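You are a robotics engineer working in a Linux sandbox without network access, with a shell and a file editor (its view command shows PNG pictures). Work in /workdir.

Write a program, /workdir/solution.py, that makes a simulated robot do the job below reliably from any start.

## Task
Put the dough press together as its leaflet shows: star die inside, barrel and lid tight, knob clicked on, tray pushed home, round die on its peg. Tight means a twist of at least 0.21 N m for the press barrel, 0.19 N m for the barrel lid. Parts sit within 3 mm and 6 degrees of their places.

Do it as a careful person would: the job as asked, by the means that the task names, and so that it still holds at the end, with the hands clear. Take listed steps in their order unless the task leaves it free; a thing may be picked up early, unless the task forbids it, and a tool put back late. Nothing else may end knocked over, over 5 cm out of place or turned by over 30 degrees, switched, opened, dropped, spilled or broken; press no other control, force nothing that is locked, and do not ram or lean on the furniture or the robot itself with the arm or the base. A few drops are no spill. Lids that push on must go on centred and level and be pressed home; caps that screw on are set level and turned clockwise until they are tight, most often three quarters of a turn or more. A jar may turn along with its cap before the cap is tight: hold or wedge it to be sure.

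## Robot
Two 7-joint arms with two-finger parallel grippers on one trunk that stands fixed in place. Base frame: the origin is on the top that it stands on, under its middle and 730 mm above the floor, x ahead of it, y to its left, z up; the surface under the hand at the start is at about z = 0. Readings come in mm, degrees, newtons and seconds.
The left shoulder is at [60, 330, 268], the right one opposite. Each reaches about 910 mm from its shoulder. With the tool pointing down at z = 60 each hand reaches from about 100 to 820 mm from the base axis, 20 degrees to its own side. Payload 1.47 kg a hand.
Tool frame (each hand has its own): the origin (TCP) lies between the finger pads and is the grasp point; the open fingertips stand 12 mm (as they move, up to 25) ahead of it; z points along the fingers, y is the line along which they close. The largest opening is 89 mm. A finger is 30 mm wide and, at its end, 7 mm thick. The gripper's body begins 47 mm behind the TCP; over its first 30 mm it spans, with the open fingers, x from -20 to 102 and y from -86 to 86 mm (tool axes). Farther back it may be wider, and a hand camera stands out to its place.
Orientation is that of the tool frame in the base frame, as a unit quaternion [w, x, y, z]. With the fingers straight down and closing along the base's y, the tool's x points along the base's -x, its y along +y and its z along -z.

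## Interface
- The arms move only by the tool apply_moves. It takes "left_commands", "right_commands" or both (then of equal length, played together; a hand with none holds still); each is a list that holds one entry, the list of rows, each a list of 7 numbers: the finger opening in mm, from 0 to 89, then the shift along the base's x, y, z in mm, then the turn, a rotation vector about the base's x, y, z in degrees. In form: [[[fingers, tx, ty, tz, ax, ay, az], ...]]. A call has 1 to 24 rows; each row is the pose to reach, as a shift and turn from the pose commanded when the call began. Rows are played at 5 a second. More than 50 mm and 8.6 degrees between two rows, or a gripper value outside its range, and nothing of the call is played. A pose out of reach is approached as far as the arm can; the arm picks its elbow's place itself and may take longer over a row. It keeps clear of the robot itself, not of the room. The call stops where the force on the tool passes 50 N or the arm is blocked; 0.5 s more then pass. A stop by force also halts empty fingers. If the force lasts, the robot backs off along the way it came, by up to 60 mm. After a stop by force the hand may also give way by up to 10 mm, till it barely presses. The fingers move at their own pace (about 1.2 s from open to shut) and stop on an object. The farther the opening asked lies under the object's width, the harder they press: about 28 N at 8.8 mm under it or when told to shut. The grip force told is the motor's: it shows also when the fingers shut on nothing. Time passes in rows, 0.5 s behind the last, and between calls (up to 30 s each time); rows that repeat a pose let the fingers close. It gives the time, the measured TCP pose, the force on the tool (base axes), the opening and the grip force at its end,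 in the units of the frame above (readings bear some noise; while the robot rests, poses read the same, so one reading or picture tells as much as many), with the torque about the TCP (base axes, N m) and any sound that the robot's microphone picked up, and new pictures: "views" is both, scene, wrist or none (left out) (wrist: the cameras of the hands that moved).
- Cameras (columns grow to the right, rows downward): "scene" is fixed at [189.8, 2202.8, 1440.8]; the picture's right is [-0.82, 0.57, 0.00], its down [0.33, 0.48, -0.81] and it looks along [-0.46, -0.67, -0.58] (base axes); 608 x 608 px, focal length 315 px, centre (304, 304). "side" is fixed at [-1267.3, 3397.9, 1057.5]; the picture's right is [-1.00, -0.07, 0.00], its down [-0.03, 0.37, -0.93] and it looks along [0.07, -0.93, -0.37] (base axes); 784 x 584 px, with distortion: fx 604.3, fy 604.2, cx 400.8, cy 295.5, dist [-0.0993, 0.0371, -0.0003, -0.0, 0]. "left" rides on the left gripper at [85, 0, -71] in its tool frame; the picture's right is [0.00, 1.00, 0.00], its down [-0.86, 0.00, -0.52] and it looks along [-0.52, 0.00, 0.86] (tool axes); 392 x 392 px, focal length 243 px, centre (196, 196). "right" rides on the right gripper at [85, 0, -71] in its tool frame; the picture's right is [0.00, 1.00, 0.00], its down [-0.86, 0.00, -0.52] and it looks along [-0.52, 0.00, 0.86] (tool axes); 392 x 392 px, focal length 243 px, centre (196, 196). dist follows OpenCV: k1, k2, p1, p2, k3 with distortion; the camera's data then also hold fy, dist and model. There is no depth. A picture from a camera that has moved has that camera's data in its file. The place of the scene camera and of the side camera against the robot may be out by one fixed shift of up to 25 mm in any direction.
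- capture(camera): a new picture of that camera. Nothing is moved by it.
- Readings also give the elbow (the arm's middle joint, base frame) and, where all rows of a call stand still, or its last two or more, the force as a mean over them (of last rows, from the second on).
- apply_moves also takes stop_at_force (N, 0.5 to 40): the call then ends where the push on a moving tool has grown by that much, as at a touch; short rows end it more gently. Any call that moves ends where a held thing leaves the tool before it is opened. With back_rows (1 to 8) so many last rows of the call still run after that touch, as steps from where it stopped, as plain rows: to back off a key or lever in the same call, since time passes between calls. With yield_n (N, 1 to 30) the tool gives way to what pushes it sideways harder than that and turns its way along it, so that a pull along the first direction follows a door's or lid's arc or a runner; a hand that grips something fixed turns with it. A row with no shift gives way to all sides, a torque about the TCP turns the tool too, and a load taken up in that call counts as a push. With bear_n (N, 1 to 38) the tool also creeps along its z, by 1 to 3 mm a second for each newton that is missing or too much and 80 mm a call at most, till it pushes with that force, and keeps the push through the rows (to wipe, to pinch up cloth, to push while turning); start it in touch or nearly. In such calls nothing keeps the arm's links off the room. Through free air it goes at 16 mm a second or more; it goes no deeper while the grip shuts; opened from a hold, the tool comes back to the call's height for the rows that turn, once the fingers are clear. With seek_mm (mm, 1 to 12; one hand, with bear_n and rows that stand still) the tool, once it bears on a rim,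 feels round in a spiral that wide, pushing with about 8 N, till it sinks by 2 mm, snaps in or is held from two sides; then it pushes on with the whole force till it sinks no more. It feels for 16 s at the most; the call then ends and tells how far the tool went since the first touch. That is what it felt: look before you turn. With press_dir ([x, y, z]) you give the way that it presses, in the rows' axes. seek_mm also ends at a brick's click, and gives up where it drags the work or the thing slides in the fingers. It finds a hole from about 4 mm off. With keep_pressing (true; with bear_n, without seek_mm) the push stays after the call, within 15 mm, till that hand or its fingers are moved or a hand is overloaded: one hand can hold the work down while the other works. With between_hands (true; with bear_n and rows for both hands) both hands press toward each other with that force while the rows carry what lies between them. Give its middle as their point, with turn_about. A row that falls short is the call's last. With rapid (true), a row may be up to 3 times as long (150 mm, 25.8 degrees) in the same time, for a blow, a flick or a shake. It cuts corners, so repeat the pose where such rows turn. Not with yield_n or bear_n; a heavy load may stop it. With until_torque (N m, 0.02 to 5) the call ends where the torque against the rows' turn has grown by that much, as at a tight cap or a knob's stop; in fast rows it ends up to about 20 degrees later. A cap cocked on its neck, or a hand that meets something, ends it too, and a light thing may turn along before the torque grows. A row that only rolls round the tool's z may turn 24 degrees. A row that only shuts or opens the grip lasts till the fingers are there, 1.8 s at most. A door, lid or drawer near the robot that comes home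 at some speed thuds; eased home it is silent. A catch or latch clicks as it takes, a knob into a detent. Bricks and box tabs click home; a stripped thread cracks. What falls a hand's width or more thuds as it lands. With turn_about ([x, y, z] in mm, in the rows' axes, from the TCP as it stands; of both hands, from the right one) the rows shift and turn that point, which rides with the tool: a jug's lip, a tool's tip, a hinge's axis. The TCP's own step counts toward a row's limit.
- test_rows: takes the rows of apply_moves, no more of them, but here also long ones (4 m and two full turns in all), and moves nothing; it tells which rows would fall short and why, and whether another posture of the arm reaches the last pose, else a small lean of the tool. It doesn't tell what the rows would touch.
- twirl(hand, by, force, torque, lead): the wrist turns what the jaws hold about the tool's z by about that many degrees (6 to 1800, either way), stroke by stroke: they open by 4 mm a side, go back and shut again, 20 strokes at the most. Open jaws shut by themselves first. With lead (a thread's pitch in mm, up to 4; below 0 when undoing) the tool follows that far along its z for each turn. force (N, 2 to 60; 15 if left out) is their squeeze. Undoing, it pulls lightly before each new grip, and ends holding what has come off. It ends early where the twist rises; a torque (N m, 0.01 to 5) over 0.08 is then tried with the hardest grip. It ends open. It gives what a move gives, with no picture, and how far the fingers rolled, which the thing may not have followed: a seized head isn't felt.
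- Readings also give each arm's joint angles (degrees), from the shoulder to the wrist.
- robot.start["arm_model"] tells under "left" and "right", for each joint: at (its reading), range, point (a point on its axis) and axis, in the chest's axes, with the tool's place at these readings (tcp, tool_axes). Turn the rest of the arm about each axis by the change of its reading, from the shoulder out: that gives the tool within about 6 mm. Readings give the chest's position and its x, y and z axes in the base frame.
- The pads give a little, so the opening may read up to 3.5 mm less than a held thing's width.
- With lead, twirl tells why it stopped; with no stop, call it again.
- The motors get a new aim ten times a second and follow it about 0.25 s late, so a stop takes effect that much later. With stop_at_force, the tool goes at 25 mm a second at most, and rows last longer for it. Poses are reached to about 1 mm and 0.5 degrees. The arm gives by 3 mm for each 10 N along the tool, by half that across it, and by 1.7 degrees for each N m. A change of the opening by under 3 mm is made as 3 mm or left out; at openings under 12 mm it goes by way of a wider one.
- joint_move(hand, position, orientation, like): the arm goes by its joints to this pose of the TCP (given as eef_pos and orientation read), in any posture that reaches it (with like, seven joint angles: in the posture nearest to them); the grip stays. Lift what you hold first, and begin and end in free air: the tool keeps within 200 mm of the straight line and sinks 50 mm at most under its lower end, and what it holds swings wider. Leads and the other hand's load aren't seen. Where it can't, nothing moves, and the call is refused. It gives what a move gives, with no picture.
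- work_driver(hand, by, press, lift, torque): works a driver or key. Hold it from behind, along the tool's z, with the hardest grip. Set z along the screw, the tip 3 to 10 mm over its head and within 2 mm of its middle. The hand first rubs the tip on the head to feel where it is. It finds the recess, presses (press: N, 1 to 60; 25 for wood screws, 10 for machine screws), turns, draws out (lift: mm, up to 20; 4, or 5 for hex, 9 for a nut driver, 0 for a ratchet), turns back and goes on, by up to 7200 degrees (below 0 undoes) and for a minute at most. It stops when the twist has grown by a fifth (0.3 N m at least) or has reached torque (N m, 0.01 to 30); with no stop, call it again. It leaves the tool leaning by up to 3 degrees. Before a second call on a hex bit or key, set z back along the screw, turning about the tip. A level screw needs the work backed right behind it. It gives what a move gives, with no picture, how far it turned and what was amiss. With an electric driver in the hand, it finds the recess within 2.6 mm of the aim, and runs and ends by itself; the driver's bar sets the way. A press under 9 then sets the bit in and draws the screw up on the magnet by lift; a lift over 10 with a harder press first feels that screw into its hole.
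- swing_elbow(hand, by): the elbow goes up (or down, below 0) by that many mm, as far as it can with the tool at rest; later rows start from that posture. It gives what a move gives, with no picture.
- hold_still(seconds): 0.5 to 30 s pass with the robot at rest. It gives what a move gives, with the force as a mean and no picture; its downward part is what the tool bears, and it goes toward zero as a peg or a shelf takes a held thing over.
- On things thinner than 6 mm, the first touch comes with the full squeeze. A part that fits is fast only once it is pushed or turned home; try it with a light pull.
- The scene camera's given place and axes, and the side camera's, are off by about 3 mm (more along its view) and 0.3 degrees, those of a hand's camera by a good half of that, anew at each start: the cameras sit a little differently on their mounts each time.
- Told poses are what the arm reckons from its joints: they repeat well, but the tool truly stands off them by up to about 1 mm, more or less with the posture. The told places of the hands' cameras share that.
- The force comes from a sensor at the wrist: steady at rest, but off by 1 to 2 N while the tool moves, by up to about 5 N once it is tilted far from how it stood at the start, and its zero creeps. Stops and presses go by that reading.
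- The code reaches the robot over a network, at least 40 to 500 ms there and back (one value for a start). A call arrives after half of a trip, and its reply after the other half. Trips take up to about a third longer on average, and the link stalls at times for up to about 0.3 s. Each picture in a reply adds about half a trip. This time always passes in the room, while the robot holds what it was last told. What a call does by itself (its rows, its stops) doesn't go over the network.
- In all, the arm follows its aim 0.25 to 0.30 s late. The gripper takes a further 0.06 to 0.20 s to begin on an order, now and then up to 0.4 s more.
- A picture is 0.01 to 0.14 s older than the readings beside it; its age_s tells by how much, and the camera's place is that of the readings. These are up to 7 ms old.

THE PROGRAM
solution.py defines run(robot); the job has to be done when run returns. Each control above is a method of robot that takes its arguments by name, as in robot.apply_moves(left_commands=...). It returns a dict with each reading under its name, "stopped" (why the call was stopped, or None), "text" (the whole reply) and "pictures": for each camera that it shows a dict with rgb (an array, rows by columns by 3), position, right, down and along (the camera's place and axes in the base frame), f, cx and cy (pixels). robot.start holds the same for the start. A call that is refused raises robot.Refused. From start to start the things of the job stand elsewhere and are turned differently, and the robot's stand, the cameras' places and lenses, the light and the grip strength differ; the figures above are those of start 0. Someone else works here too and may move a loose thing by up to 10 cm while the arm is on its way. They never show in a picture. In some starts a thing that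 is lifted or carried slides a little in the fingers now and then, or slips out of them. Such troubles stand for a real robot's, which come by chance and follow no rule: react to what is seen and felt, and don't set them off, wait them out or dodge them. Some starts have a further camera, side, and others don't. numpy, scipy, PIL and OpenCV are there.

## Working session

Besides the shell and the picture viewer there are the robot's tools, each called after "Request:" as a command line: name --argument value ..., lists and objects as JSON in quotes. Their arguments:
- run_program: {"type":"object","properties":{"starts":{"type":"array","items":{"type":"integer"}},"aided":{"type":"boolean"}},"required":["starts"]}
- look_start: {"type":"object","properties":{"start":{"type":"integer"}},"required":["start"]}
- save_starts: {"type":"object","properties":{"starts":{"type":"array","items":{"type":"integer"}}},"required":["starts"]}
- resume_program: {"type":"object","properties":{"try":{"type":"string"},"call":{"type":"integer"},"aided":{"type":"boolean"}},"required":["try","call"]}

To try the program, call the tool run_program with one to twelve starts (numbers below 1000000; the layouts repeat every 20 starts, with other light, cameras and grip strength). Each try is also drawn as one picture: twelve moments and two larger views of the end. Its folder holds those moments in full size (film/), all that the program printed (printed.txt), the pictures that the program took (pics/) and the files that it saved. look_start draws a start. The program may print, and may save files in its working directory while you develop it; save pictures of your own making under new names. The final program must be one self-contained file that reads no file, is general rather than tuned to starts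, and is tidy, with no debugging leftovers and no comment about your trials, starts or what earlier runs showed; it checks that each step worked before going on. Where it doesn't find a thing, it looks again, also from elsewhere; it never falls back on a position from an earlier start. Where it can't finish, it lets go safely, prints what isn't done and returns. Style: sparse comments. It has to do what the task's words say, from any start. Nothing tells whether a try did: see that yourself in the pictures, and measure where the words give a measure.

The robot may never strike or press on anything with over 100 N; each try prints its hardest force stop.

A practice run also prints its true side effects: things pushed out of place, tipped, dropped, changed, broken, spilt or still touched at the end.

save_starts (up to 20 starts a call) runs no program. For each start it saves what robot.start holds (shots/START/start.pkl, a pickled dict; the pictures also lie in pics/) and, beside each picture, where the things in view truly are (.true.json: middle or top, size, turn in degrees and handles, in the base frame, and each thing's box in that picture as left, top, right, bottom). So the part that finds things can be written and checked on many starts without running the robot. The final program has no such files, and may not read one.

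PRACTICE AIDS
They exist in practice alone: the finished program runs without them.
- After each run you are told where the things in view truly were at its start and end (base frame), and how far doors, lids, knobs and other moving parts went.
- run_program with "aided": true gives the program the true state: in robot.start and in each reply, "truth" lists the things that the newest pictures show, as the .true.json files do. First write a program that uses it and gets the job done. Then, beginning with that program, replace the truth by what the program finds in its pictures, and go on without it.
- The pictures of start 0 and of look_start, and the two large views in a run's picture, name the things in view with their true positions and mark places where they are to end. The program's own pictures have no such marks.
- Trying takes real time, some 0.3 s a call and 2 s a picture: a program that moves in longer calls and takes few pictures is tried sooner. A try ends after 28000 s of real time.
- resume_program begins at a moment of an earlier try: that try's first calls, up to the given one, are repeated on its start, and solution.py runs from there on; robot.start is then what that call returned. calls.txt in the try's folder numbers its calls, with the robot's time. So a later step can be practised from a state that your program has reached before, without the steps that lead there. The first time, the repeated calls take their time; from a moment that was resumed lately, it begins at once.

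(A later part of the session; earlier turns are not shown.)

```bash
cd /workdir && cat dev/p3_arm.py dev/p4_motion.py
```

```text
# Kinematics and clearance

# Balls that cover the right arm at its zero readings, from its foot: link, x, y, z, radius
ARM_BALLS = np.array([
    (0, 0, 0, 200, 52), (0, 0, 15, 267, 62), (1, 0, 85, 267, 58), (1, 0, 85, 330, 52), (1, 0, 60, 385, 52),
    (1, 0, 10, 420, 55), (2, 0, 0, 470, 50), (2, 25, 5, 520, 52), (2, 52, 15, 560, 72), (3, 52, -75, 560, 75),
    (3, 25, -85, 610, 38), (3, 0, -70, 650, 38), (3, -25, 0, 640, 46), (3, -25, 0, 680, 47), (3, -25, 0, 725, 46),
    (4, -25, 0, 775, 44), (4, -25, -35, 815, 40), (4, -25, -70, 855, 36), (4, -25, -70, 904, 45),
    (5, -25, 0, 904, 42), (5, -65, 0, 905, 48), (5, -101, 0, 895, 44), (5, -101, 0, 945, 42),
    (5, -101, 0, 985, 40)], float)
GRIPPER_BALLS = np.array([(0, 0, -5, 42), (0, 50, -55, 40), (0, -50, -55, 40), (0, 0, -90, 55), (0, 0, -150, 48),
                          (90, 0, -84, 28), (-46, 0, -98, 27)], float)
# The robot keeps its fingers off its own pedestals as if they were wide open
OPEN_TIPS = np.array([(x, y, 8) for x in (-12, 12) for y in (-48, 48)], float)
# The camera post between the arms
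POST_FOOT = [lathe((54, 0), (54, 62)), lathe((40, 62), (40, 90)), slab(-100, 70, -25, 25, 88, 107)]
POST = [-22, 0, 107], [-120, 0, 800], 34
# The joint angles within which the arms are kept
COMFORT = np.array([[-80, -62, -85, 15, -115, -25, -170], [125, 85, 85, 178, 115, 155, 170]], float)
LINK = np.r_[ARM_BALLS[:, 0], np.full(len(GRIPPER_BALLS), 7)].astype(int)
RADII = np.r_[ARM_BALLS[:, 4], GRIPPER_BALLS[:, 3]]


def hand_balls(opening):
    """Balls that cover the gripper and its camera in the tool frame: x, y, z, radius."""
    tip, g = tip_reach(opening), opening / 2
    side = [(x, g + 3.5, tip - z, 3.8) for x in (-12, -4, 4, 12) for z in (4, 11)]
    side += [(x, g + 7.5, tip - z, 8) for x in (-8, 8) for z in (21, 33, 45)]
    side += [(0, g + 16, tip - 50, 11), (0, g + 27, tip - 64, 11), (0, g + 38, tip - 80, 11), (0, g + 24, -80, 12),
             (3, 27, -75, 27), (0, 15, -102, 37), (0, 8, -135, 41), (0, 48, -168, 13)]
    side += [(x, y, -58, 12) for x in (-10, 17) for y in (13, 39)]
    middle = [(0, 0, -166, 42), (-46, 0, -98, 26), (90, 0, -84, 25), (58, 0, -110, 14)]
    return np.array(side + [(x, -y, z, r) for x, y, z, r in side] + middle, float)


class Arm:
    def __init__(self, start, hand):
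        model = start["arm_model"][hand]
        chest = Pose(np.array(start["chest position"], float), np.array(start["chest axes"], float).T)
        self.low, self.high = np.array(model["range"], float).T
        self.set_axes(chest.at(model["point"]), np.array(model["axis"], float) @ chest.R.T)
        tool_axes = Rotation.from_matrix(chest.R @ np.array(model["tool_axes"], float).T).as_matrix()
        R, t = (a[0] for a in self.frames(-np.array(model["at"], float)))
        self.set_axes(np.einsum("jab,jb->ja", R, self.point) + t, np.einsum("jab,jb->ja", R, self.axis))
        self.tcp = Pose(t[6], R[6]) * Pose(chest.at(model["tcp"]), tool_axes)
        self.foot = self.point[0] * [1, 1, 0]
        self.inward = -np.sign(self.foot[1])
        self.centres = np.vstack([ARM_BALLS[:, 1:4] * [1, self.inward, 1] + self.foot, self.tcp.at(GRIPPER_BALLS[:, :3])])

    def set_axes(self, point, axis):
        self.point, self.axis = point, axis / norm(axis)[:, None]
        self.skew = np.array([np.cross(np.eye(3), a) for a in self.axis])

    def frames(self, q):
        q = np.radians(np.atleast_2d(q))[..., None, None]
        steps = np.eye(3) + np.sin(q) * self.skew + (1 - np.cos(q)) * (self.skew @ self.skew)
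        moves = self.point - np.einsum("njab,jb->nja", steps, self.point)
        R, t = [steps[:, 0]], [moves[:, 0]]
        for j in range(1, 7):
            t.append(t[-1] + np.einsum("nab,nb->na", R[-1], moves[:, j]))
            R.append(R[-1] @ steps[:, j])
        return np.stack(R, 1), np.stack(t, 1)

    def tool(self, q):
        R, t = self.frames(q)
        return R[:, 6] @ self.tcp.p + t[:, 6], R[:, 6] @ self.tcp.R

    def balls(self, q):
        R, t = self.frames(q)
        link = np.minimum(LINK, 6)
        return np.einsum("nmab,mb->nma", R[:, link], self.centres) + t[:, link]

    def seed(self, p, swivel):
        q = np.tile([0.0, -5, 0, 125, 0, 60, 0], (len(p), 1))
        q[:, 0] = self.inward * np.degrees(np.arctan2(*(p - self.foot)[:, 1::-1].T)) - swivel
        q[:, 2] = swivel
        return q

    def solve(self, p, axes, q, rounds=25):
        """Joint angles for many poses at once, the third joint kept as in q; and which were reached."""
        q, free = np.array(q, float), [0, 1, 3, 4, 5]
        for _ in range(rounds):
            R, t = self.frames(q)
            at, z = R[:, 6] @ self.tcp.p + t[:, 6], R[:, 6] @ self.tcp.R[:, 2]
            error = np.concatenate([(p - at) / 300, axes[:, :, 2] - z], 1)
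            if np.abs(error).max() < 3e-4:
                break
            spin = np.einsum("njab,jb->nja", R[:, free], self.axis[free])
            pivot = np.einsum("njab,jb->nja", R[:, free], self.point[free]) + t[:, free]
            J = np.concatenate([np.cross(spin, at[:, None] - pivot) / 300, np.cross(spin, z[:, None])], 2)
            step = np.linalg.solve(J @ J.transpose(0, 2, 1) + 5e-4 * np.eye(5), J @ error[..., None])[..., 0]
            q[:, free] += np.degrees(step / np.maximum(1, np.abs(step).max(1, keepdims=True) / 0.5))
            q[:, :6] = np.clip(q[:, :6], self.low[:6], self.high[:6])
        now = self.tool(q)[1]
        roll = np.degrees(np.arctan2((axes[:, :, 0] * now[:, :, 1]).sum(1), (axes[:, :, 0] * now[:, :, 0]).sum(1)))
        q[:, 6] = wrap(q[:, 6] + roll * np.sign(self.axis[6] @ self.tcp.R[:, 2]))
        return q, norm(error) < 3e-3

    def strain(self, q):
        """How awkward a posture is."""
        room = np.minimum(q - self.low, self.high - q)
        return (np.maximum(0, 35 - room) ** 2).sum(1) / 150 + 100 * ((room < 7) | (q != np.clip(q, *COMFORT))).any(1) \
            + np.abs(q[:, 2]) / 60 + np.maximum(0, 25 - np.abs(q[:, 5])) / 5 + (np.abs(q[:, 4]) / 90) ** 2 \
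            + np.maximum(0, -q[:, 1] - 45) / 10 + np.maximum(0, 45 - q[:, 3]) / 10


def solid_distance(points, pose, pieces):
    """Distance to convex pieces, each taken as its bounding box cut by its bounding cylinder."""
    local = (points - pose.p) @ pose.R
    radial = norm(local[..., :2])
    best = np.inf
    for piece in pieces:
        low, high = piece.min(0), piece.max(0)
        d = np.maximum(low - local, local - high)
        box = norm(np.maximum(d, 0)) + np.minimum(d.max(-1), 0)
        r = radial - norm(piece[:, :2]).max()
        tube = np.hypot(np.maximum(r, 0), np.maximum(d[..., 2], 0)) + np.minimum(np.maximum(r, d[..., 2]), 0)
        best = np.minimum(best, np.maximum(box, tube))
    return best


def rod_distance(points, a, b, radius):
    a, b = np.asarray(a, float), np.asarray(b, float)
    share = np.clip((points - a) @ (b - a) / ((b - a) @ (b - a)), 0, 1)
    return norm(points - a - share[..., None] * (b - a)) - radius


class Bench:
    """What is known of the table: the stand, the leaflet and where each part is."""

    def __init__(self):
        self.stand = None
        self.leaflet = None
        self.parts = {}
        self.fitted = set()
        self.tumbled = set()
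        self.last_seen = {}

    def forget(self, name, near=None):
        """The part has to be looked for again; given a place near it, it may now be any way up."""
        pose = self.parts.pop(name, None)
        self.fitted.discard(name)
        if near is not None:
            self.tumbled.add(name)
            self.last_seen[name] = near * [1, 1, 0]
        elif pose is not None:
            self.last_seen[name] = pose.at(PARTS[name].middle) * [1, 1, 0]

    def screens(self):
        """What may hide a part: the foot of the post, and the pieces of the press that stand over its plate."""
        pieces = POST_FOOT + ([] if self.stand is None else [self.stand.at(piece) for piece in STAND[2:]])
        return pieces + [piece for name in self.fitted & {BARREL, LID} for piece in PARTS[name].at(self.parts[name])]

    def grounds(self, point):
        """The heights at which the table and the stand can bear a part whose middle is here."""
        x, y, _ = self.stand.inverse().at(point)
        return [0] + [top for piece, top in ((STAND[1], PLATE_TOP), (STAND[2], DECK_TOP))
                      if piece[:, 0].min() < x < piece[:, 0].max() and piece[:, 1].min() < y < piece[:, 1].max()]

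    def possible(self, name, pose):
        """Whether the part can be there without reaching into the table or the stand."""
        points = pose.at(PARTS[name].points)
        return points[:, 2].min() > -7 and solid_distance(points, self.stand, STAND[:3] + STAND[4:]).min() > -3.5

    def leaflet_distance(self, points):
        if self.leaflet is not None:
            (x, y, z), half = np.moveaxis(points - self.leaflet.p, -1, 0), 220
        else:
            foot = 420 if self.stand is None else self.stand.p[0] + 90
            (x, y, z), half = np.moveaxis(points - foot * X, -1, 0), 2000
        d = np.stack([(LEAN * z - x) / np.hypot(1, LEAN) - 5, np.abs(y) - half, z - 268], -1)
        return norm(np.maximum(d, 0)) + np.minimum(d.max(-1), 0)

    def room_distance(self, points):
        """Distance to the walls, the leaflet and the camera post."""
        front, right = (630, -490) if self.stand is None else self.stand.p[:2] + [371, -575]
        walls = np.minimum(front - points[..., 0], points[..., 1] - right)
        post = np.minimum(solid_distance(points, upright(), POST_FOOT), rod_distance(points, *POST))
        return np.minimum(np.minimum(walls, post), self.leaflet_distance(points))

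    def clutter_distance(self, points, skip=()):
        """Distance to the stand, the parts and the kit next door."""
        if self.stand is None:
            return points[..., 2] - 150
        best = solid_distance(points, self.stand, STAND + FITTINGS)
        for name, pose in self.parts.items():
            if name not in skip:
                best = np.minimum(best, solid_distance(points, pose, PARTS[name].pieces))
        return np.minimum(best, solid_distance(points, self.stand, NEXT_KIT))


# Motion

SWIVELS = (0.0, 25.0, -25.0, 55.0, -55.0)
LIFTS = np.array([0.0, 8, 20, 35, 55, 80, 110, 135, 165, 200])
ROOM = 22.0
# Costs from here on mean that a move can't be made
BARRED = 100.0


@dataclass
class Load:
    """A held part: its pose in the tool frame, its width there, how it can rest, and what fit_slide read at first."""
    name: str
    held: Pose
    width: float
    rest: Pose
    sag: float = None


def other(hand):
    return HANDS[hand == "left"]


def between(ours, theirs):
    """Room between two arms' balls, for many postures of the first."""
    return (norm(ours[:, :, None] - theirs) - RADII[:, None] - RADII).min((1, 2)) - 20


def placed(poses, balls, lift):
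    return np.array([pose.at(balls[:, :3]) for pose in poses]) + np.reshape(lift, (-1, 1, 1)) * Z


def crowding(gap):
    """The cost of working with so little room round the gripper."""
    return np.maximum(0, 30 - gap) ** 2 / 40 + BARRED * (gap < 1.5)


class Mover:
    """Both arms: readings, clearance-checked joint moves and straight moves."""

    def __init__(self, robot):
        self.robot, self.bench = robot, Bench()
        self.state = dict(robot.start)
        self.arms = {h: Arm(robot.start, h) for h in HANDS}
        self.aim = {h: self.pose(h) for h in HANDS}
        self.opening = {h: min(89.0, self.width(h)) for h in HANDS}
        self.load = {h: None for h in HANDS}
        self.fix = {h: None for h in HANDS}
        self.parked = set()
        self.random = np.random.default_rng(0)
        self.whim, self.shunned = 0.0, []
        self.last_posture = {h: self.joints(h) for h in HANDS}

    def call(self, control, **arguments):
        try:
            reply = getattr(self.robot, control)(**arguments)
        except self.robot.Refused as refusal:
            raise Refusal(f"{control} was refused: {refusal}") from None
        self.state.update(reply)
        for hand, load in self.load.items():
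            if load and self.width(hand) < load.width - 7:
                self.load[hand] = None
                self.bench.forget(load.name, self.pose(hand).p)
                raise Trouble(f"the {load.name} slipped out of the fingers")
        if "left the tool" in (reply["stopped"] or ""):
            self.call("hold_still", seconds=1.5)
        return reply

    def pose(self, hand):
        w, x, y, z = self.state[hand + "_orientation"]
        return Pose(np.array(self.state[hand + "_eef_pos"], float), Rotation.from_quat([x, y, z, w]).as_matrix())

    def joints(self, hand):
        return np.array(self.state[hand + "_joint angles"], float)

    def width(self, hand):
        return float(self.state[hand + "_grip_width"])

    def aimed(self, hand, goal=None):
        """Rows count from the commanded pose, so keep track of it."""
        now = self.pose(hand)
        near = goal is not None and norm(goal.p - now.p) < 2.5 and norm(rotvec(goal.R @ now.R.T)) < 1.5
        self.aim[hand] = goal if near else now

    def play(self, hand, rows, **options):
        aim, last = self.aim[hand], rows[-1]
        commands = [[float(v) for v in (self.opening[hand], *row)] for row in rows]
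        reply = self.call("apply_moves", **{hand + "_commands": [commands]}, **options)
        free = not reply["stopped"] and set(options) <= {"stop_at_force"}
        self.aimed(hand, Pose(aim.p + last[:3], turn(last[3:], 1) @ aim.R) if free else None)
        return reply

    def grip(self, hand, opening):
        self.opening[hand] = float(np.clip(opening, 0, 89))
        self.play(hand, np.zeros((2, 6)))

    def line(self, hand, goal, step, **options):
        """Straight move; returns the last reply."""
        for _ in range(20):
            now = self.aim[hand]
            way = np.r_[goal.p - now.p, rotvec(goal.R @ now.R.T)]
            count = int(np.ceil(max(norm(way[:3]) / step, norm(way[3:]) / 6, 1)))
            rows = [way * (k + 1) / count for k in range(min(count, 23))]
            reply = self.play(hand, rows + rows[-1:], **options)
            if reply["stopped"] or len(rows) == count:
                return reply
        raise Trouble(f"the {hand} hand made no headway")

    def go(self, hand, goal, step=25.0):
        for _ in range(2):
            stopped = self.line(hand, goal, step)["stopped"]
            if stopped:
                raise Trouble(f"the {hand} hand was {stopped}")
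            if norm(self.pose(hand).p - goal.p) < 3:
                return
        self.fall_short(hand)

    def touch(self, hand, goal, force=5.0, step=2.0):
        """Move toward the goal till something is in the way twice at one place. Returns whether anything was."""
        last = np.inf
        for _ in range(6):
            reply = self.line(hand, goal, step, stop_at_force=force)
            left = norm(self.pose(hand).p - goal.p)
            if "out of reach" in reply["text"] and left > 5:
                self.fall_short(hand)
            if not reply["stopped"] or left > last - 0.8:
                break
            last = left
        return bool(reply["stopped"]) or left > 5

    def fall_short(self, hand):
        self.shunned.append((hand, self.last_posture[hand]))
        raise Trouble(f"the {hand} hand did not get there")

    def look(self, hand):
        self.call("hold_still", seconds=0.5)
        picture = self.call("capture", camera=hand)["pictures"][hand]
        return View(picture, self.pose(hand), self.width(hand), self.fix[hand], self.bench.screens())

    def headroom(self, poses, balls, lift=0.0):
        """Height of the gripper at many poses over what clears the loose parts, even if shifted or lost on the press."""
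        centres, floor = placed(poses, balls, lift), 25.0
        for name in set(PARTS) - self.bench.fitted - {load.name for load in self.load.values() if load}:
            pose, top = self.bench.parts.get(name), PARTS[name].height
            if pose is not None:
                away = norm((centres - pose.at(PARTS[name].middle))[..., :2]) - balls[:, 3]
                top = pose.at(PARTS[name].points)[:, 2].max() - np.maximum(0, away - 130)
            elif name in self.bench.tumbled:
                seat = self.bench.stand * SEATS[name].pose()
                away = norm((centres - seat.p)[..., :2]) - balls[:, 3]
                top += np.clip(seat.p[2] + 70 - away, 0, seat.p[2] + 7)
            floor = np.maximum(floor, top)
        return (centres[..., 2] - balls[:, 3] - floor - 30).min(1)

    def tool_balls(self, hand, load=None):
        load = load or self.load[hand]
        if load is None:
            return hand_balls(self.width(hand))
        points = load.held.at(PARTS[load.name].points)
        return np.vstack([hand_balls(load.width), np.c_[points, np.full(len(points), 3.0)]])

    def tool_gap(self, poses, balls, skip=(), lift=0.0):
        """Room between the gripper at many poses and the things on and round the table."""
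        centres = placed(poses, balls, lift)
        gap = np.minimum(self.bench.room_distance(centres), self.bench.clutter_distance(centres, skip))
        gap, tips = (gap - balls[:, 3]).min(1), placed(poses, OPEN_TIPS, lift)
        for foot in (arm.foot for arm in self.arms.values()):
            gap = np.min([gap, (rod_distance(centres, foot, foot + 260 * Z, 75) - balls[:, 3]).min(1),
                          rod_distance(tips, foot, foot + 100 * Z, 90).min(1)], 0)
        return gap

    def lifts(self, poses, balls, least=0.0):
        """How far to lift from each of these poses so as to be in the clear."""
        lifts = LIFTS[LIFTS >= least]
        merit = [np.minimum(self.tool_gap(poses, balls, lift=lift), ROOM + 4) - 0.02 * lift
                 + 10 * np.minimum(self.headroom(poses, balls, lift), 0) for lift in lifts]
        return lifts[np.argmax(merit, 0)]

    def arm_gap(self, hand, q):
        """Room between the arm and the room, itself and both pedestals, at many postures."""
        centres = self.arms[hand].balls(q)
        gap = (self.bench.room_distance(centres) - RADII)[:, (LINK > 0) & (LINK < 7)].min(1)
        forearm = (LINK > 3) & (LINK < 7)
        low = centres[:, forearm]
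        gap = np.minimum(gap, (np.minimum(self.bench.clutter_distance(low), low[..., 2]) - RADII[forearm]).min(1))
        a, b = np.nonzero((LINK[:, None] - LINK >= 3) & (LINK[:, None] >= 5) & ~((LINK[:, None] == 7) & (LINK == 4)))
        gap = np.minimum(gap, (norm(centres[:, a] - centres[:, b]) - RADII[a] - RADII[b]).min(1) + 10)
        for side, bottom, top, radius in ((hand, 0, 200, 52), (other(hand), 0, 200, 55), (other(hand), 267, 330, 150)):
            foot = self.arms[side].foot
            rod = rod_distance(centres, foot + bottom * Z, foot + top * Z, radius)
            gap = np.minimum(gap, (rod - RADII)[:, LINK > 3].min(1))
        return gap

    def postures(self, hand, tracks):
        """For tracks of equally many poses: the best first posture of each, and the cost of following it."""
        arm, count = self.arms[hand], len(tracks)
        p = np.tile([[pose.p for pose in track] for track in tracks], (len(SWIVELS), 1, 1))
        R = np.tile([[pose.R for pose in track] for track in tracks], (len(SWIVELS), 1, 1, 1))
        q, cost, first = arm.seed(p[:, 0], np.repeat(SWIVELS, count)), np.zeros(len(p)), None
        for k in range(p.shape[1]):
            last = q
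            q, reached = arm.solve(p[:, k], R[:, k], q, 10 if k else 25)
            gap = self.arm_gap(hand, q)
            cost = np.maximum(cost, arm.strain(q) + np.maximum(0, 70 - gap) ** 2 / 600 + BARRED * (~reached | (gap < 8)))
            if k:
                cost += BARRED * (np.abs(q - last).max(1) > 70)
            else:
                first = q
        cost += np.abs(first - self.joints(hand)).max(1) / 150 + min(self.whim, 8) * self.random.random(len(cost))
        for side, posture in self.shunned:
            cost += BARRED * (side == hand) * (np.abs(first - posture).max(1) < 12)
        best = cost.reshape(-1, count).argmin(0) * count + np.arange(count)
        return first[best], cost[best]

    def cheapest(self, hand, tracks, extra=0.0):
        """Index, first posture and cost of the track that suits this arm best."""
        q, cost = self.postures(hand, tracks)
        best = int(np.argmin(cost + extra))
        return best, q[best], (cost + extra)[best]

    def path_gap(self, hand, q):
        poses, balls = [Pose(*pose) for pose in zip(*self.arms[hand].tool(q))], self.tool_balls(hand)
        theirs = self.arms[other(hand)].balls(self.joints(other(hand)))[0]
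        return np.min([self.tool_gap(poses, balls), self.headroom(poses, balls) + ROOM + 5, self.arm_gap(hand, q),
                       between(self.arms[hand].balls(q), theirs)], 0)

    def route(self, hand, goal, room, gain):
        """The corners of a clear way through joint space: straight, over the top, or where two random trees meet.

        From a tight spot at either end the way has to gain so many mm of room for each degree."""
        arm, ends = self.arms[hand], np.array([self.joints(hand), goal])
        spare = self.path_gap(hand, ends) - 3

        def reach(a, b):
            q = np.linspace(a, b, int(np.abs(a - b).max() / 3) + 2)
            needed = np.minimum(room, (spare + gain * np.abs(q[:, None] - ends).max(2)).min(1))
            blocked = self.path_gap(hand, q) < needed
            return q[max(blocked.argmax() - 2, 0)] if blocked.any() else b

        def grow(tree, aim):
            way = min(tree, key=lambda way: norm(way[-1] - aim))
            tree.append(way + [reach(way[-1], aim)])
            return tree[-1][-1]

        def pruned(way):
            k = next(k for k in range(len(way) - 1, 0, -1) if k == 1 or reach(way[0], way[k]) is way[k])
            return [way[k]] + (pruned(way[k:]) if k < len(way) - 1 else [])

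        p, R = arm.tool(ends)
        raised = [arm.solve(p + lift * Z, R, ends)[0] for lift in (30, 60, 120, 200)]
        for way in [[ends[0], goal]] + [[ends[0], *pair, goal] for pair in raised]:
            if all(reach(a, b) is b for a, b in zip(way, way[1:])):
                return pruned(way)
        trees = [[ends[0]]], [[goal]]
        for k in range(300):
            aim = ends[0] + self.random.random() * (goal - ends[0]) + self.random.normal(0, 12 + k / 8, 7)
            tip = grow(trees[k % 2], np.clip(np.clip(aim, *COMFORT), arm.low + 10, arm.high - 10))
            if grow(trees[1 - k % 2], tip) is tip:
                return pruned(trees[0][-1] + trees[1][-1][-2::-1])
        return None

    def joint_move(self, hand, q):
        p, R = (a[0] for a in self.arms[hand].tool(q))
        x, y, z, w = Rotation.from_matrix(R).as_quat()
        stopped = self.call("joint_move", hand=hand, position=p.tolist(),
                            orientation=[float(v) for v in (w, x, y, z)], like=q.tolist())["stopped"]
        self.aimed(hand, None if stopped else Pose(p, R))
        return stopped

    def leg(self, hand, q, halvings=3):
        """One joint move; where it is refused, two shorter ones; where it is stopped, back again."""
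        start = self.joints(hand)
        try:
            stopped = self.joint_move(hand, q)
        except Refusal:
            if not halvings:
                raise
            self.leg(hand, (start + q) / 2, halvings - 1)
            return self.leg(hand, q, halvings - 1)
        if stopped:
            self.joint_move(hand, start)
            raise Trouble(f"the {hand} arm was {stopped}")

    def legs(self, hand, goal):
        """Short steps to this posture. None may swing a load's tilt wide, or the arm would take a way of its own."""
        start = self.joints(hand)
        for count in itertools.count(int((np.abs(goal - start) / [45, 45, 45, 45, 60, 60, 200]).max()) + 1):
            q = np.linspace(start, goal, 2 * count + 1)
            ups = self.arms[hand].tool(q)[1][:, 2]
            arcs = ups[:-2:2] + ups[2::2]
            if not self.load[hand] or norm(ups[1::2] - arcs / norm(arcs)[:, None]).max() < 0.06:
                return q[2::2]

    def follow(self, hand, goal):
        """Go to this posture; where that can't be done, later plans keep away from it."""
        try:
            way = self.route(hand, goal, ROOM, 0.7) or self.route(hand, goal, ROOM / 2, 0.08)
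            if not way:
                raise Blocked(f"there was no clear way for the {hand} arm")
            self.parked.discard(hand)
            self.last_posture[hand] = goal
            for corner in way:
                for q in self.legs(hand, corner):
                    self.leg(hand, q)
        except (Blocked, Refusal):
            self.shunned.append((hand, goal))
            raise

    def rise(self, hand):
        """Lift straight up into the clear, as far as the arm has room; a load under the deck is drawn out first."""
        load, stand = self.load[hand], self.bench.stand
        if load:
            tool = stand.inverse() * self.aim[hand]
            x, y, z = (tool * load.held).at(PARTS[load.name].points).T
            side, under = np.sign(tool.p[0]), x[(np.abs(x - 3) < 41) & (np.abs(y) < 46) & (z < DECK_TOP - 10)]
            if len(under):
                self.touch(hand, self.aim[hand].shifted((46 * side - under[np.argmin(side * under)]) * stand.R[:, 0]), 12, 4)
        start, count = self.aim[hand], len(LIFTS)
        q, reached = self.arms[hand].solve(start.p + LIFTS[:, None] * Z, np.array([start.R] * count), [self.joints(hand)] * count)
        gap = self.arm_gap(hand, q)
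        most = LIFTS[np.logical_and.accumulate(reached & (gap > min(gap[0], ROOM) - 8))].max(initial=0)
        lift = min(self.lifts([start], self.tool_balls(hand))[0], most)
        stopped = lift > 0 and self.line(hand, start.shifted(lift * Z), 20)["stopped"]
        if stopped:
            raise Trouble(f"the {hand} hand was {stopped}")

    def park(self, hand, posture):
        """Fold the arm away on its own side, clear of the other arm's way to this posture and of its work there."""
        busy = self.arms[other(hand)].balls(np.linspace(self.joints(other(hand)), posture, 6))
        busy = [*busy, *(busy[-1] + lift * Z * (LINK > 2)[:, None] for lift in (-140, -70, 60))]
        options = np.array([(a, b, 0, d, 0, 180 - d - b - tilt, 0) for a in (40, 20, 0, -15, -35)
                            for b in (-45, -30) for d in (110, 125) for tilt in (0, 20)], float)
        options[:, 6] = np.clip(self.joints(hand)[6], -120, 120)
        options = np.vstack([self.joints(hand), options])
        ours = self.arms[hand].balls(options)
        room = np.min([between(ours, theirs) for theirs in busy], 0)
        if hand in self.parked and room[0] > min(40, room.max() - 10):
            return
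        self.rise(hand)
        p = self.arms[hand].tool(options)[0]
        merit = 10 * np.minimum(np.minimum(self.path_gap(hand, options), room), 45) \
            + np.minimum(np.abs(p[:, 1]), 450) - 0.5 * p[:, 0]
        self.follow(hand, options[1 + np.argmax(merit[1:])])
        self.parked.add(hand)

    def travel(self, hand, posture, opening=None):
        self.rise(hand)
        if opening is not None and opening < self.opening[hand]:
            self.grip(hand, opening)
        try:
            self.park(other(hand), posture)
        except Blocked:
            self.park(hand, self.joints(other(hand)))
            self.park(other(hand), posture)
        self.follow(hand, posture)
        if opening is not None and opening > self.opening[hand]:
            self.grip(hand, opening)
```

```bash
cd /workdir && cat dev/p5_find.py dev/p6_look.py
```

```text
# Finding things

def nudge(values):
    return Pose(np.asarray(values[:3], float), Rotation.from_rotvec(np.radians(values[3:6])).as_matrix())


def part_misfit(view, outline, part, pose):
    """A flat part's side may be too dark to show, so its outline may lie anywhere across that side."""
    whole = view.misfit(outline, part.at(pose))
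    if part.face is None:
        return whole
    face = pose.at(part.face if pose.R[2, 2] > 0 else 2 * part.middle - part.face)
    face = view.misfit(outline, [face])
    return np.where(whole > 0, whole, np.where(face < 0, face, 0.1 * whole))


def blob_misfit(sights, part, pose):
    """Misfit of the outlines in (view, blob) pairs; where another colour borders one, it may hide the part."""
    misfits = []
    for view, blob in sights:
        some = slice(None, None, max(1, len(blob.outline) // 80))
        misfit = part_misfit(view, blob.outline[some], part, pose) - 0.2
        misfits.append(np.where(blob.beside[some] & (misfit < 0), 0.3 * misfit, misfit))
    return np.concatenate(misfits)


def bare_share(view, part, pose):
    """How much of the part's silhouette lacks its colour."""
    own = view.mask(part.colour)
    shown = view.paint(part.at(pose)) & ~view.blind & (own | ~view.screened)
    lacking = shown & ~own
    return (lacking.sum() - 0.5 * (lacking & view.coloured).sum()) / (shown.sum() + 20)


def fit_pose(sights, part, guess, freedoms):
    """Fit the first so many of x, y, yaw, z and the two tilts. Returns the pose and its misfit in mm."""
    middle = guess.at(part.middle)

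    def moved(values):
        x, y, yaw, z, roll, pitch = np.r_[values, np.zeros(6 - freedoms)]
        return nudge([*(middle + [x, y, z]), roll, pitch, yaw]) * guess.shifted(-middle)

    fit = least_squares(lambda x: np.r_[blob_misfit(sights, part, moved(x)), 0.03 * x], np.zeros(freedoms),
                        loss="soft_l1", f_scale=0.5, max_nfev=25, method="dogbox")
    pose = moved(fit.x)
    error = np.sqrt(np.minimum(fit.fun[:-freedoms] ** 2, 36).mean()) * np.mean([v.scale(middle) for v, _ in sights])
    return pose, error + 10 * max(0.0, np.mean([bare_share(v, part, pose) for v, _ in sights]) - 0.4)


def fit_resting(sights, name, rest, middle, freedoms):
    """Fit the part in this resting pose, turned any way about the vertical."""
    part = PARTS[name]
    yaws = range(0, 360, 20) if name == TRAY or 1 < rest.tilt < 179 else [0]
    guesses = [upright(*middle[:2], yaw, middle[2] - rest.at(part.middle)[2]) * rest for yaw in yaws]
    costs = np.array([np.abs(blob_misfit(sights, part, guess)).mean() for guess in guesses])
    best = int(np.argmin(costs))
    tries = {best, (best + len(yaws) // 2) % len(yaws)}
    return min((fit_pose(sights, part, guesses[k], freedoms) for k in tries), key=lambda fit: fit[1])


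def crossing(sights):
    """The point nearest to the lines of sight to these blobs, and how far they miss it."""
    across = [np.eye(3) - np.outer(*[view.ray(blob.centre)] * 2) for view, blob in sights]
    eyes = [view.camera.p for view, _ in sights]
    point = np.linalg.solve(sum(across) + 1e-6 * np.eye(3), sum(a @ eye for a, eye in zip(across, eyes)))
    return point, max(norm(a @ (point - eye)) for a, eye in zip(across, eyes))


def right_way_up(views, part, pose):
    """A lid or tray has the same outline both ways up; tell them by whether the face in view is the open one."""
    flipped = pose * Pose(2 * part.middle, turn(Y, 180))
    outward = np.sign(part.cavity[0, 0, 2] - 1)
    facing = [(outward * p.R[:, 2] @ (view.camera.p - p.p) / norm(view.camera.p - p.p), view, p, q)
              for view in views for p, q in ((pose, flipped), (flipped, pose))]
    facing.sort(key=lambda f: -f[0])
    contrasts = []
    for cosine, view, open_up, _ in facing:
        if cosine > facing[0][0] - 0.15 and open_up is facing[0][2]:
            value, own = (view.sample(image, open_up.at(part.cavity)) for image in (view.value, view.mask(part.colour)))
            contrasts += list((1 - value.min(1) / np.maximum(value.max(1), 1))[own[:, :3].max(1) > 0.5])
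    return facing[0][2] if not contrasts or np.median(contrasts) > 0.16 else facing[0][3]


def by_socket(views, pose):
    """The knob's outline tells little of how it is turned, but its socket shows as a dark spot."""
    part = PARTS[KNOB]
    middle = pose.at(part.middle)
    turns = np.array([turn(Z, yaw) @ turn(Y, tilt) for tilt in range(60, 181, 6) for yaw in range(0, 360, 6)])
    rings = middle + np.einsum("nab,rkb->rnka", turns, np.array([lathe((r, 0))[::5] for r in (2, 9)]) - part.middle)
    darkness = 0
    for view in views:
        inner, outer = np.percentile(view.sample(view.value, rings), 25, 2)
        facing = turns[:, :, 2] @ (middle - view.camera.p) / norm(middle - view.camera.p)
        seen = (facing > 0.2) & (view.sample(view.mask(part.colour), rings[1]).mean(1) > 0.7)
        darkness += seen * np.maximum(0.85 - inner / np.maximum(outer, 1), 0)
    R = turns[darkness.argmax()] if darkness.max() > 0.08 else pose.R if 60 < pose.tilt < 130 else np.eye(3)
    return Pose(middle - R @ part.middle, R)


def fit_anywhere(sights, name, bench):
    """The pose of a part that may lie any way up and on anything, from two views or more; and its misfit in mm."""
    def ranked(fits):
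        return sorted(((pose, error + 3 * (not bench.possible(name, pose))) for pose, error in fits), key=lambda fit: fit[1])

    part, middle = PARTS[name], crossing(sights)[0]
    seats = [bench.stand * SEATS[name].pose().shifted(-back * X) for back in ((0, 30, 60, 90) if name == TRAY else (0,))]
    fits = ranked([fit_resting(sights, name, rest, middle, 4) for rest in resting_poses(name)]
                  + [fit_pose(sights, part, seat, 4) for seat in seats])
    askew = ranked(fit_pose(sights, part, pose, 6) for pose, _ in fits[:3])[0]
    level = askew[1] > 0.7 * fits[0][1] - 0.1 or norm(askew[0].R[2] - fits[0][0].R[2]) < 0.08
    pose, error = fits[0] if level else askew
    views = [view for view, _ in sights]
    if name == KNOB:
        pose = by_socket(views, pose)
    elif part.cavity is not None:
        pose = fit_pose(sights, part, right_way_up(views, part, pose), 4 if level else 6)[0]
    elif part.height < 15 and pose.tilt > 90:
        pose = pose * Pose(2 * part.middle, turn(Y, 180))
    sunk = min((ground - part.lowest(pose) for ground in bench.grounds(pose.at(part.middle))), key=abs)
    return pose.shifted(sunk * Z * (abs(sunk) < (6 if level and name == LID else 2.5))), error


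def fit_slide(view, part, guess):
    """How far a held part hangs below its guessed pose, or None where the view doesn't show it there."""
    points = np.vstack([np.empty((0, 2))] + [blob.outline[::2] for blob in view.blobs(part.colour)])
    if len(points) < 30:
        return None
    slides = np.arange(-12.0, 15.0, 0.5)
    hits = np.array([np.exp(-(part_misfit(view, points, part, guess.shifted(-s * Z)) / 1.5) ** 2).sum() for s in slides])
    weights = np.maximum(hits - 0.7 * hits.max() - 0.3 * np.median(hits), 0) * (np.abs(slides - slides[hits.argmax()]) < 3)
    slide = weights @ slides / max(weights.sum(), 1e-9)
    return slide if hits.max() > 12 and bare_share(view, part, guess.shifted(-slide * Z)) < 0.55 else None


def stand_blob(view):
    blobs = [b for b in view.blobs("blue") if len(b.outline) > 150 and b.area * (view.camera.p[2] / view.f) ** 2 > 14000]
    return max(blobs, key=lambda b: b.area, default=None)


def fit_stand(view, guess=None):
    """The stand's pose as this view shows it, or None."""
    blob = stand_blob(view)
    if blob is None:
        return None
    if guess is None:
        guess = upright(*(view.on_level(blob.centre, 40)[:2] + [10, 30]))
    outline = blob.outline[::2]
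    x = np.r_[guess.p[:2], heading(guess.R[:, 0]), 0, 0]
    for loss in ("soft_l1", "cauchy"):
        fit = least_squares(lambda x: np.r_[view.misfit(outline, [upright(*x[:4]).at(p) for p in STAND]) - x[4],
                                            x[3] / 2, x[4]], x, loss=loss, f_scale=0.5, max_nfev=30)
        x = fit.x
    return upright(*x[:4]) if np.mean(np.abs(fit.fun) < 0.8) > 0.6 else None


def calibrate(views, stand):
    """From several views of the stand: its pose, and how each camera truly sits on its hand."""
    outlines = [stand_blob(view).outline[::3] for _, view in views]

    def misfit(x):
        fixes = dict(zip(HANDS, x[3:17].reshape(2, 7)))
        residuals = [f / [2, 2, 4, 0.2, 0.2, 0.2, 1.0] * 0.3 for f in fixes.values()] + [x[17:] * 0.3 / 0.4]
        for (hand, view), outline, play in zip(views, outlines, x[17:].reshape(-1, 3)):
            pieces = [upright(*x[:3]).at(p) + play for p in STAND]
            residuals.append(0.3 * (view.misfit(outline, pieces, view.told * nudge(fixes[hand])) - fixes[hand][6]))
        return np.concatenate(residuals)

    x = np.r_[stand.p[:2], heading(stand.R[:, 0]), np.zeros(14 + 3 * len(views))]
    x = least_squares(misfit, x, loss="soft_l1", f_scale=0.3, max_nfev=15).x
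    return upright(*x[:3]), {hand: nudge(f) for hand, f in zip(HANDS, x[3:17].reshape(2, 7))}


def fit_leaflet(view, stand):
    """The leaflet's pose, from the blue plan printed near its foot, and the misfit in mm."""
    best = None, np.inf
    for blob in view.blobs("blue"):
        spot = view.on_level(blob.centre, 45)
        if blob.hidden > 0.15 or blob.area < 250 or not 100 < spot[0] - stand.p[0] < 300:
            continue
        outline = blob.outline[cv2.convexHull(blob.outline.astype(np.float32), returnPoints=False)[:, 0]]
        fit = least_squares(lambda x: view.misfit(outline, [upright(*x).at(LEAFLET_PLAN)]), spot[:2] + [-26, 100],
                            loss="soft_l1")
        error = np.abs(fit.fun).mean() * norm(spot - view.camera.p) / view.f
        if error < min(best[1], 4):
            best = upright(*fit.x), error
    return best


# Looking round

YAWS = np.arange(-180.0, 180.0, 15.0)
# Places to look at, from the stand
SURVEY = [(-30, 270), (-50, -300), (-170, 60), (-170, -150), (130, 250), (100, -200), (-180, 280), (-150, -400),
          (110, 0), (60, -430), (260, 250), (260, -380)]
# And round the robot's own feet
NOOKS = [(90, 170), (90, -170), (190, 440), (190, -440), (-30, 170), (-30, -170)]


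class Looker(Mover):
    """Keeps the bench's model up to date from the wrist cameras."""

    def __init__(self, robot):
        super().__init__(robot)
        self.doubt = {}

    def look_at(self, target, distance, yaws=YAWS, leans=(30, 15, 0), hands=HANDS):
        """A view of this point, by choice with the first of the leans; None where no camera gets there."""
        poses, options = [], []
        for yaw, lean in itertools.product(yaws, leans):
            R = turn(Z, yaw) @ turn(Y, lean) @ DOWN
            poses.append(Pose(np.asarray(target, float) - distance * R @ turn(Y, 9) @ CAMERA_ALONG - R @ CAMERA_AT, R))
        cramped = (self.tool_gap(poses, hand_balls(89)) < ROOM) | (self.headroom(poses, hand_balls(89)) < -10)
        extra = BARRED * cramped + np.tile(np.arange(len(leans)) / 2, len(yaws))
        for hand in hands:
            _, q, cost = self.cheapest(hand, [[pose] for pose in poses], extra + 1.5 * (hand in self.parked))
            options.append((cost, hand, q))
        cost, hand, q = min(options, key=lambda option: option[0])
        if cost >= BARRED:
            return None
        self.travel(hand, q, None if self.opening[hand] > 80 else 89)
        return self.look(hand)

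    def candidates(self, view, name):
        """Blobs of the part's colour that are neither on the leaflet, nor in the kit next door, nor another part."""
        bench, colour, found = self.bench, PARTS[name].colour, []
        others = {part: PARTS[part].at(pose) for part, pose in bench.parts.items() if part != name}
        twins = [piece for part, pieces in others.items() if PARTS[part].colour == colour for piece in pieces]
        for blob in view.blobs(colour):
            spot = view.on_level(blob.centre, 10)
            sight = np.linspace(view.camera.p, spot, 60)
            own = (view.misfit(blob.outline, twins) > 3) & (np.abs(view.misfit(blob.outline, view.screens)) > 4.5)
            on_table = -90 < spot[0] < bench.stand.p[0] + 385 and -600 < spot[1] - bench.stand.p[1] < 465
            if own.sum() < 20 or norm(spot - view.camera.p) > 800 or not on_table:
                continue
            if BARREL in others and view.misfit(blob.outline, others[BARREL]).max() < 2 and name != PLUNGER:
                continue
            if bench.leaflet is not None and bench.leaflet_distance(sight).min() < -3:
                continue
            centre = blob.centre if own.all() else blob.outline[own].mean(0)
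            found.append(Blob(int(blob.area * own.mean()), centre, blob.outline[own], blob.beside[own], blob.hidden))
        return found

    def sighting(self, view, name):
        """The least doubtful pose of the part in this view, as (doubt, pose), or None."""
        part, known, found = PARTS[name], self.bench.parts.get(name), []
        rests = [] if name in self.bench.tumbled else resting_poses(name)[:2 if part.height > 100 else 1]
        for blob in self.candidates(view, name):
            if blob.hidden > 0.45:
                continue
            fits = []
            if known is not None and norm(view.project(known.at(part.middle)) - blob.centre) * view.scale(known.p) < 60:
                fits.append(fit_pose([(view, blob)], part, known, 3))
            if not fits or fits[0][1] > 0.9:
                for rest in rests:
                    middle = view.on_level(blob.centre, rest.at(part.middle)[2])
                    pose, error = fit_resting([(view, blob)], name, rest, middle, 3)
                    fits.append((pose, error + 0.4 * (known is not None)))
            found += [(error + 6 * blob.hidden + norm(pose.p - view.camera.p) / 200, pose) for pose, error in fits
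                      if error < 2.2 and self.bench.possible(name, pose)]
        return min(found, key=lambda sighting: sighting[0], default=None)

    def note(self, view):
        """Bring the loose parts up to date from this view; returns the names seen."""
        bench, seen = self.bench, set()
        for name in STEPS:
            loose = name not in bench.fitted and all(load.name != name for load in self.load.values() if load)
            sighting = loose and self.sighting(view, name)
            if not sighting:
                continue
            (doubt, pose), old = sighting, bench.parts.get(name)
            moved = 0 if old is None else norm(old.p - pose.p)
            if moved < 130 or self.doubt[name] > 4.5:
                seen.add(name)
                if old is None or doubt < self.doubt[name] + 0.5 or moved > 15 and doubt < 4.5:
                    bench.parts[name], self.doubt[name] = pose, doubt
        return seen

    def find_stand(self):
        spots = [(350, 60, 0), (330, -120, 0), (300, 220, 0), (330, -260, 0)]
        for view in itertools.chain(map(self.look, HANDS), (self.look_at(spot, 430) for spot in spots)):
            blob = view and stand_blob(view)
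            stand = fit_stand(view) if blob and blob.hidden < 0.4 else None
            if stand is not None and abs(stand.p[2]) < 12:
                return upright(*stand.p[:2], heading(stand.R[:, 0]))
        raise Trouble("the stand was not found")

    def survey(self):
        """Find the stand, tune both cameras on it, and find the leaflet and the parts."""
        bench, views = self.bench, []
        bench.stand = self.find_stand()
        for hand in ("right", "left"):
            outward = heading(bench.stand.p - self.arms[hand].foot)
            for yaw in sorted((60, 180, 300), key=lambda a: a * self.arms[hand].inward):
                view = self.look_at(bench.stand.at([-15, -35, 30]), 300, outward + yaw + np.array([-20, 0, 20]), (15, 0), [hand])
                if view and fit_stand(view, bench.stand):
                    views.append((hand, view))
        if any(sum(h == hand for h, _ in views) < 2 for hand in HANDS):
            raise Trouble("the stand could not be seen from enough sides")
        bench.stand, self.fix = calibrate(views, bench.stand)
        for hand, view in views:
            view.camera = view.told * self.fix[hand]
        bench.leaflet = min((fit_leaflet(view, bench.stand) for _, view in views), key=lambda fit: fit[1])[0]
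        for y in (-60, -160, 40):
            view = bench.leaflet is None and self.look_at(bench.stand.at([150, y, 40]), 380, leans=(15, 0))
            if view:
                bench.leaflet = fit_leaflet(view, bench.stand)[0]
        for _, view in views:
            self.note(view)
        self.search(STEPS, [bench.stand.at([x, y, 0]) for x, y in SURVEY])

    def search(self, names, spots):
        """Look at these spots till the parts are all seen well."""
        for spot in spots:
            if all(name in self.bench.parts and self.doubt[name] < 4.5 for name in names):
                return
            view = self.look_at(spot, 430)
            if view:
                self.note(view)

    def examine(self, name, first):
        """Look from three sides at what a (view, blob) pair shows; take it for the part if its shape fits."""
        sights, spot = [first], first[0].on_level(first[1].centre, 20)
        for yaw in (0, 120, 240):
            yaws = yaw + np.arange(-50, 51, 20)
            view = self.look_at(spot, 280, yaws, (0, 15, -15)) or self.look_at(spot, 400, yaws, (-15, -30, 30, 45))
            pairs = [(view, blob) for blob in self.candidates(view, name) if blob.hidden < 0.45] if view else []
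            pairs = [pair for pair in pairs if crossing(sights + [pair])[1] < 25]
            if pairs:
                sights.append(max(pairs, key=lambda pair: pair[1].area))
                spot = np.clip(crossing(sights)[0], spot - [80, 80, 20], spot + [80, 80, 200])
        if len(sights) > 1:
            pose, error = fit_anywhere(sights[len(sights) > 2:], name, self.bench)
            if error < 3:
                self.bench.parts[name], self.doubt[name] = pose, 4.0

    def hunt(self, name, spots):
        """Look at these spots for a part that may have come to rest on anything and any way up."""
        self.bench.tumbled.add(name)
        for spot in spots:
            view = self.look_at(spot, 430)
            blobs = self.candidates(view, name) if view else []
            for blob in sorted(blobs, key=lambda blob: -blob.area)[:2]:
                if name not in self.bench.parts and blob.area * view.scale(spot) ** 2 > 150:
                    self.examine(name, (view, blob))
            if name in self.bench.parts:
                return

    def stem_shows(self):
        """Whether the plunger's stem stands out of the barrel, seen from two sides."""
        stem = self.bench.stand.at(np.linspace(200, 216, 9)[:, None] * Z)
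        views = (self.look_at(stem[0], 250, yaws, (-30, -15, 0)) for yaws in (YAWS[2:11], YAWS[14:23]))
        return all(view.sample(view.mask(PARTS[PLUNGER].colour), stem).mean() > 0.6 for view in views if view)

    def locate(self, name):
        bench = self.bench
        if name == PLUNGER and name in bench.tumbled - set(bench.parts) and self.stem_shows():
            bench.parts[name], self.doubt[name] = bench.stand * SEATS[name].pose(), 4.0
        if name not in bench.parts:
            last = bench.last_seen.get(name, bench.stand.p)
            spots = [last] + [bench.stand.at([x, y, 0]) for x, y in SURVEY] + [np.array([x, y, 0]) for x, y in NOOKS]
            spots.sort(key=lambda spot: norm(spot - last))
            if name not in bench.tumbled:
                self.search([name], spots[:4])
            if name not in bench.parts:
                self.hunt(name, spots)
        if name not in bench.parts:
            raise Missing(f"the {name} was not found")
        return bench.parts[name]

    def still_there(self, hand, name):
        """Look again; whether the part is about where it was."""
        before, view = self.bench.parts[name], self.look(hand)
        self.doubt[name] += 2
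        if name not in self.note(view) and bare_share(view, PARTS[name], before) > 0.55:
            self.bench.forget(name)
            return False
        now = self.bench.parts[name]
        if abs(now.tilt - before.tilt) > 30:
            self.bench.forget(name, now.p)
        return norm(now.p - before.p) < 10 and norm(rotvec(now.R @ before.R.T)) < 10
```

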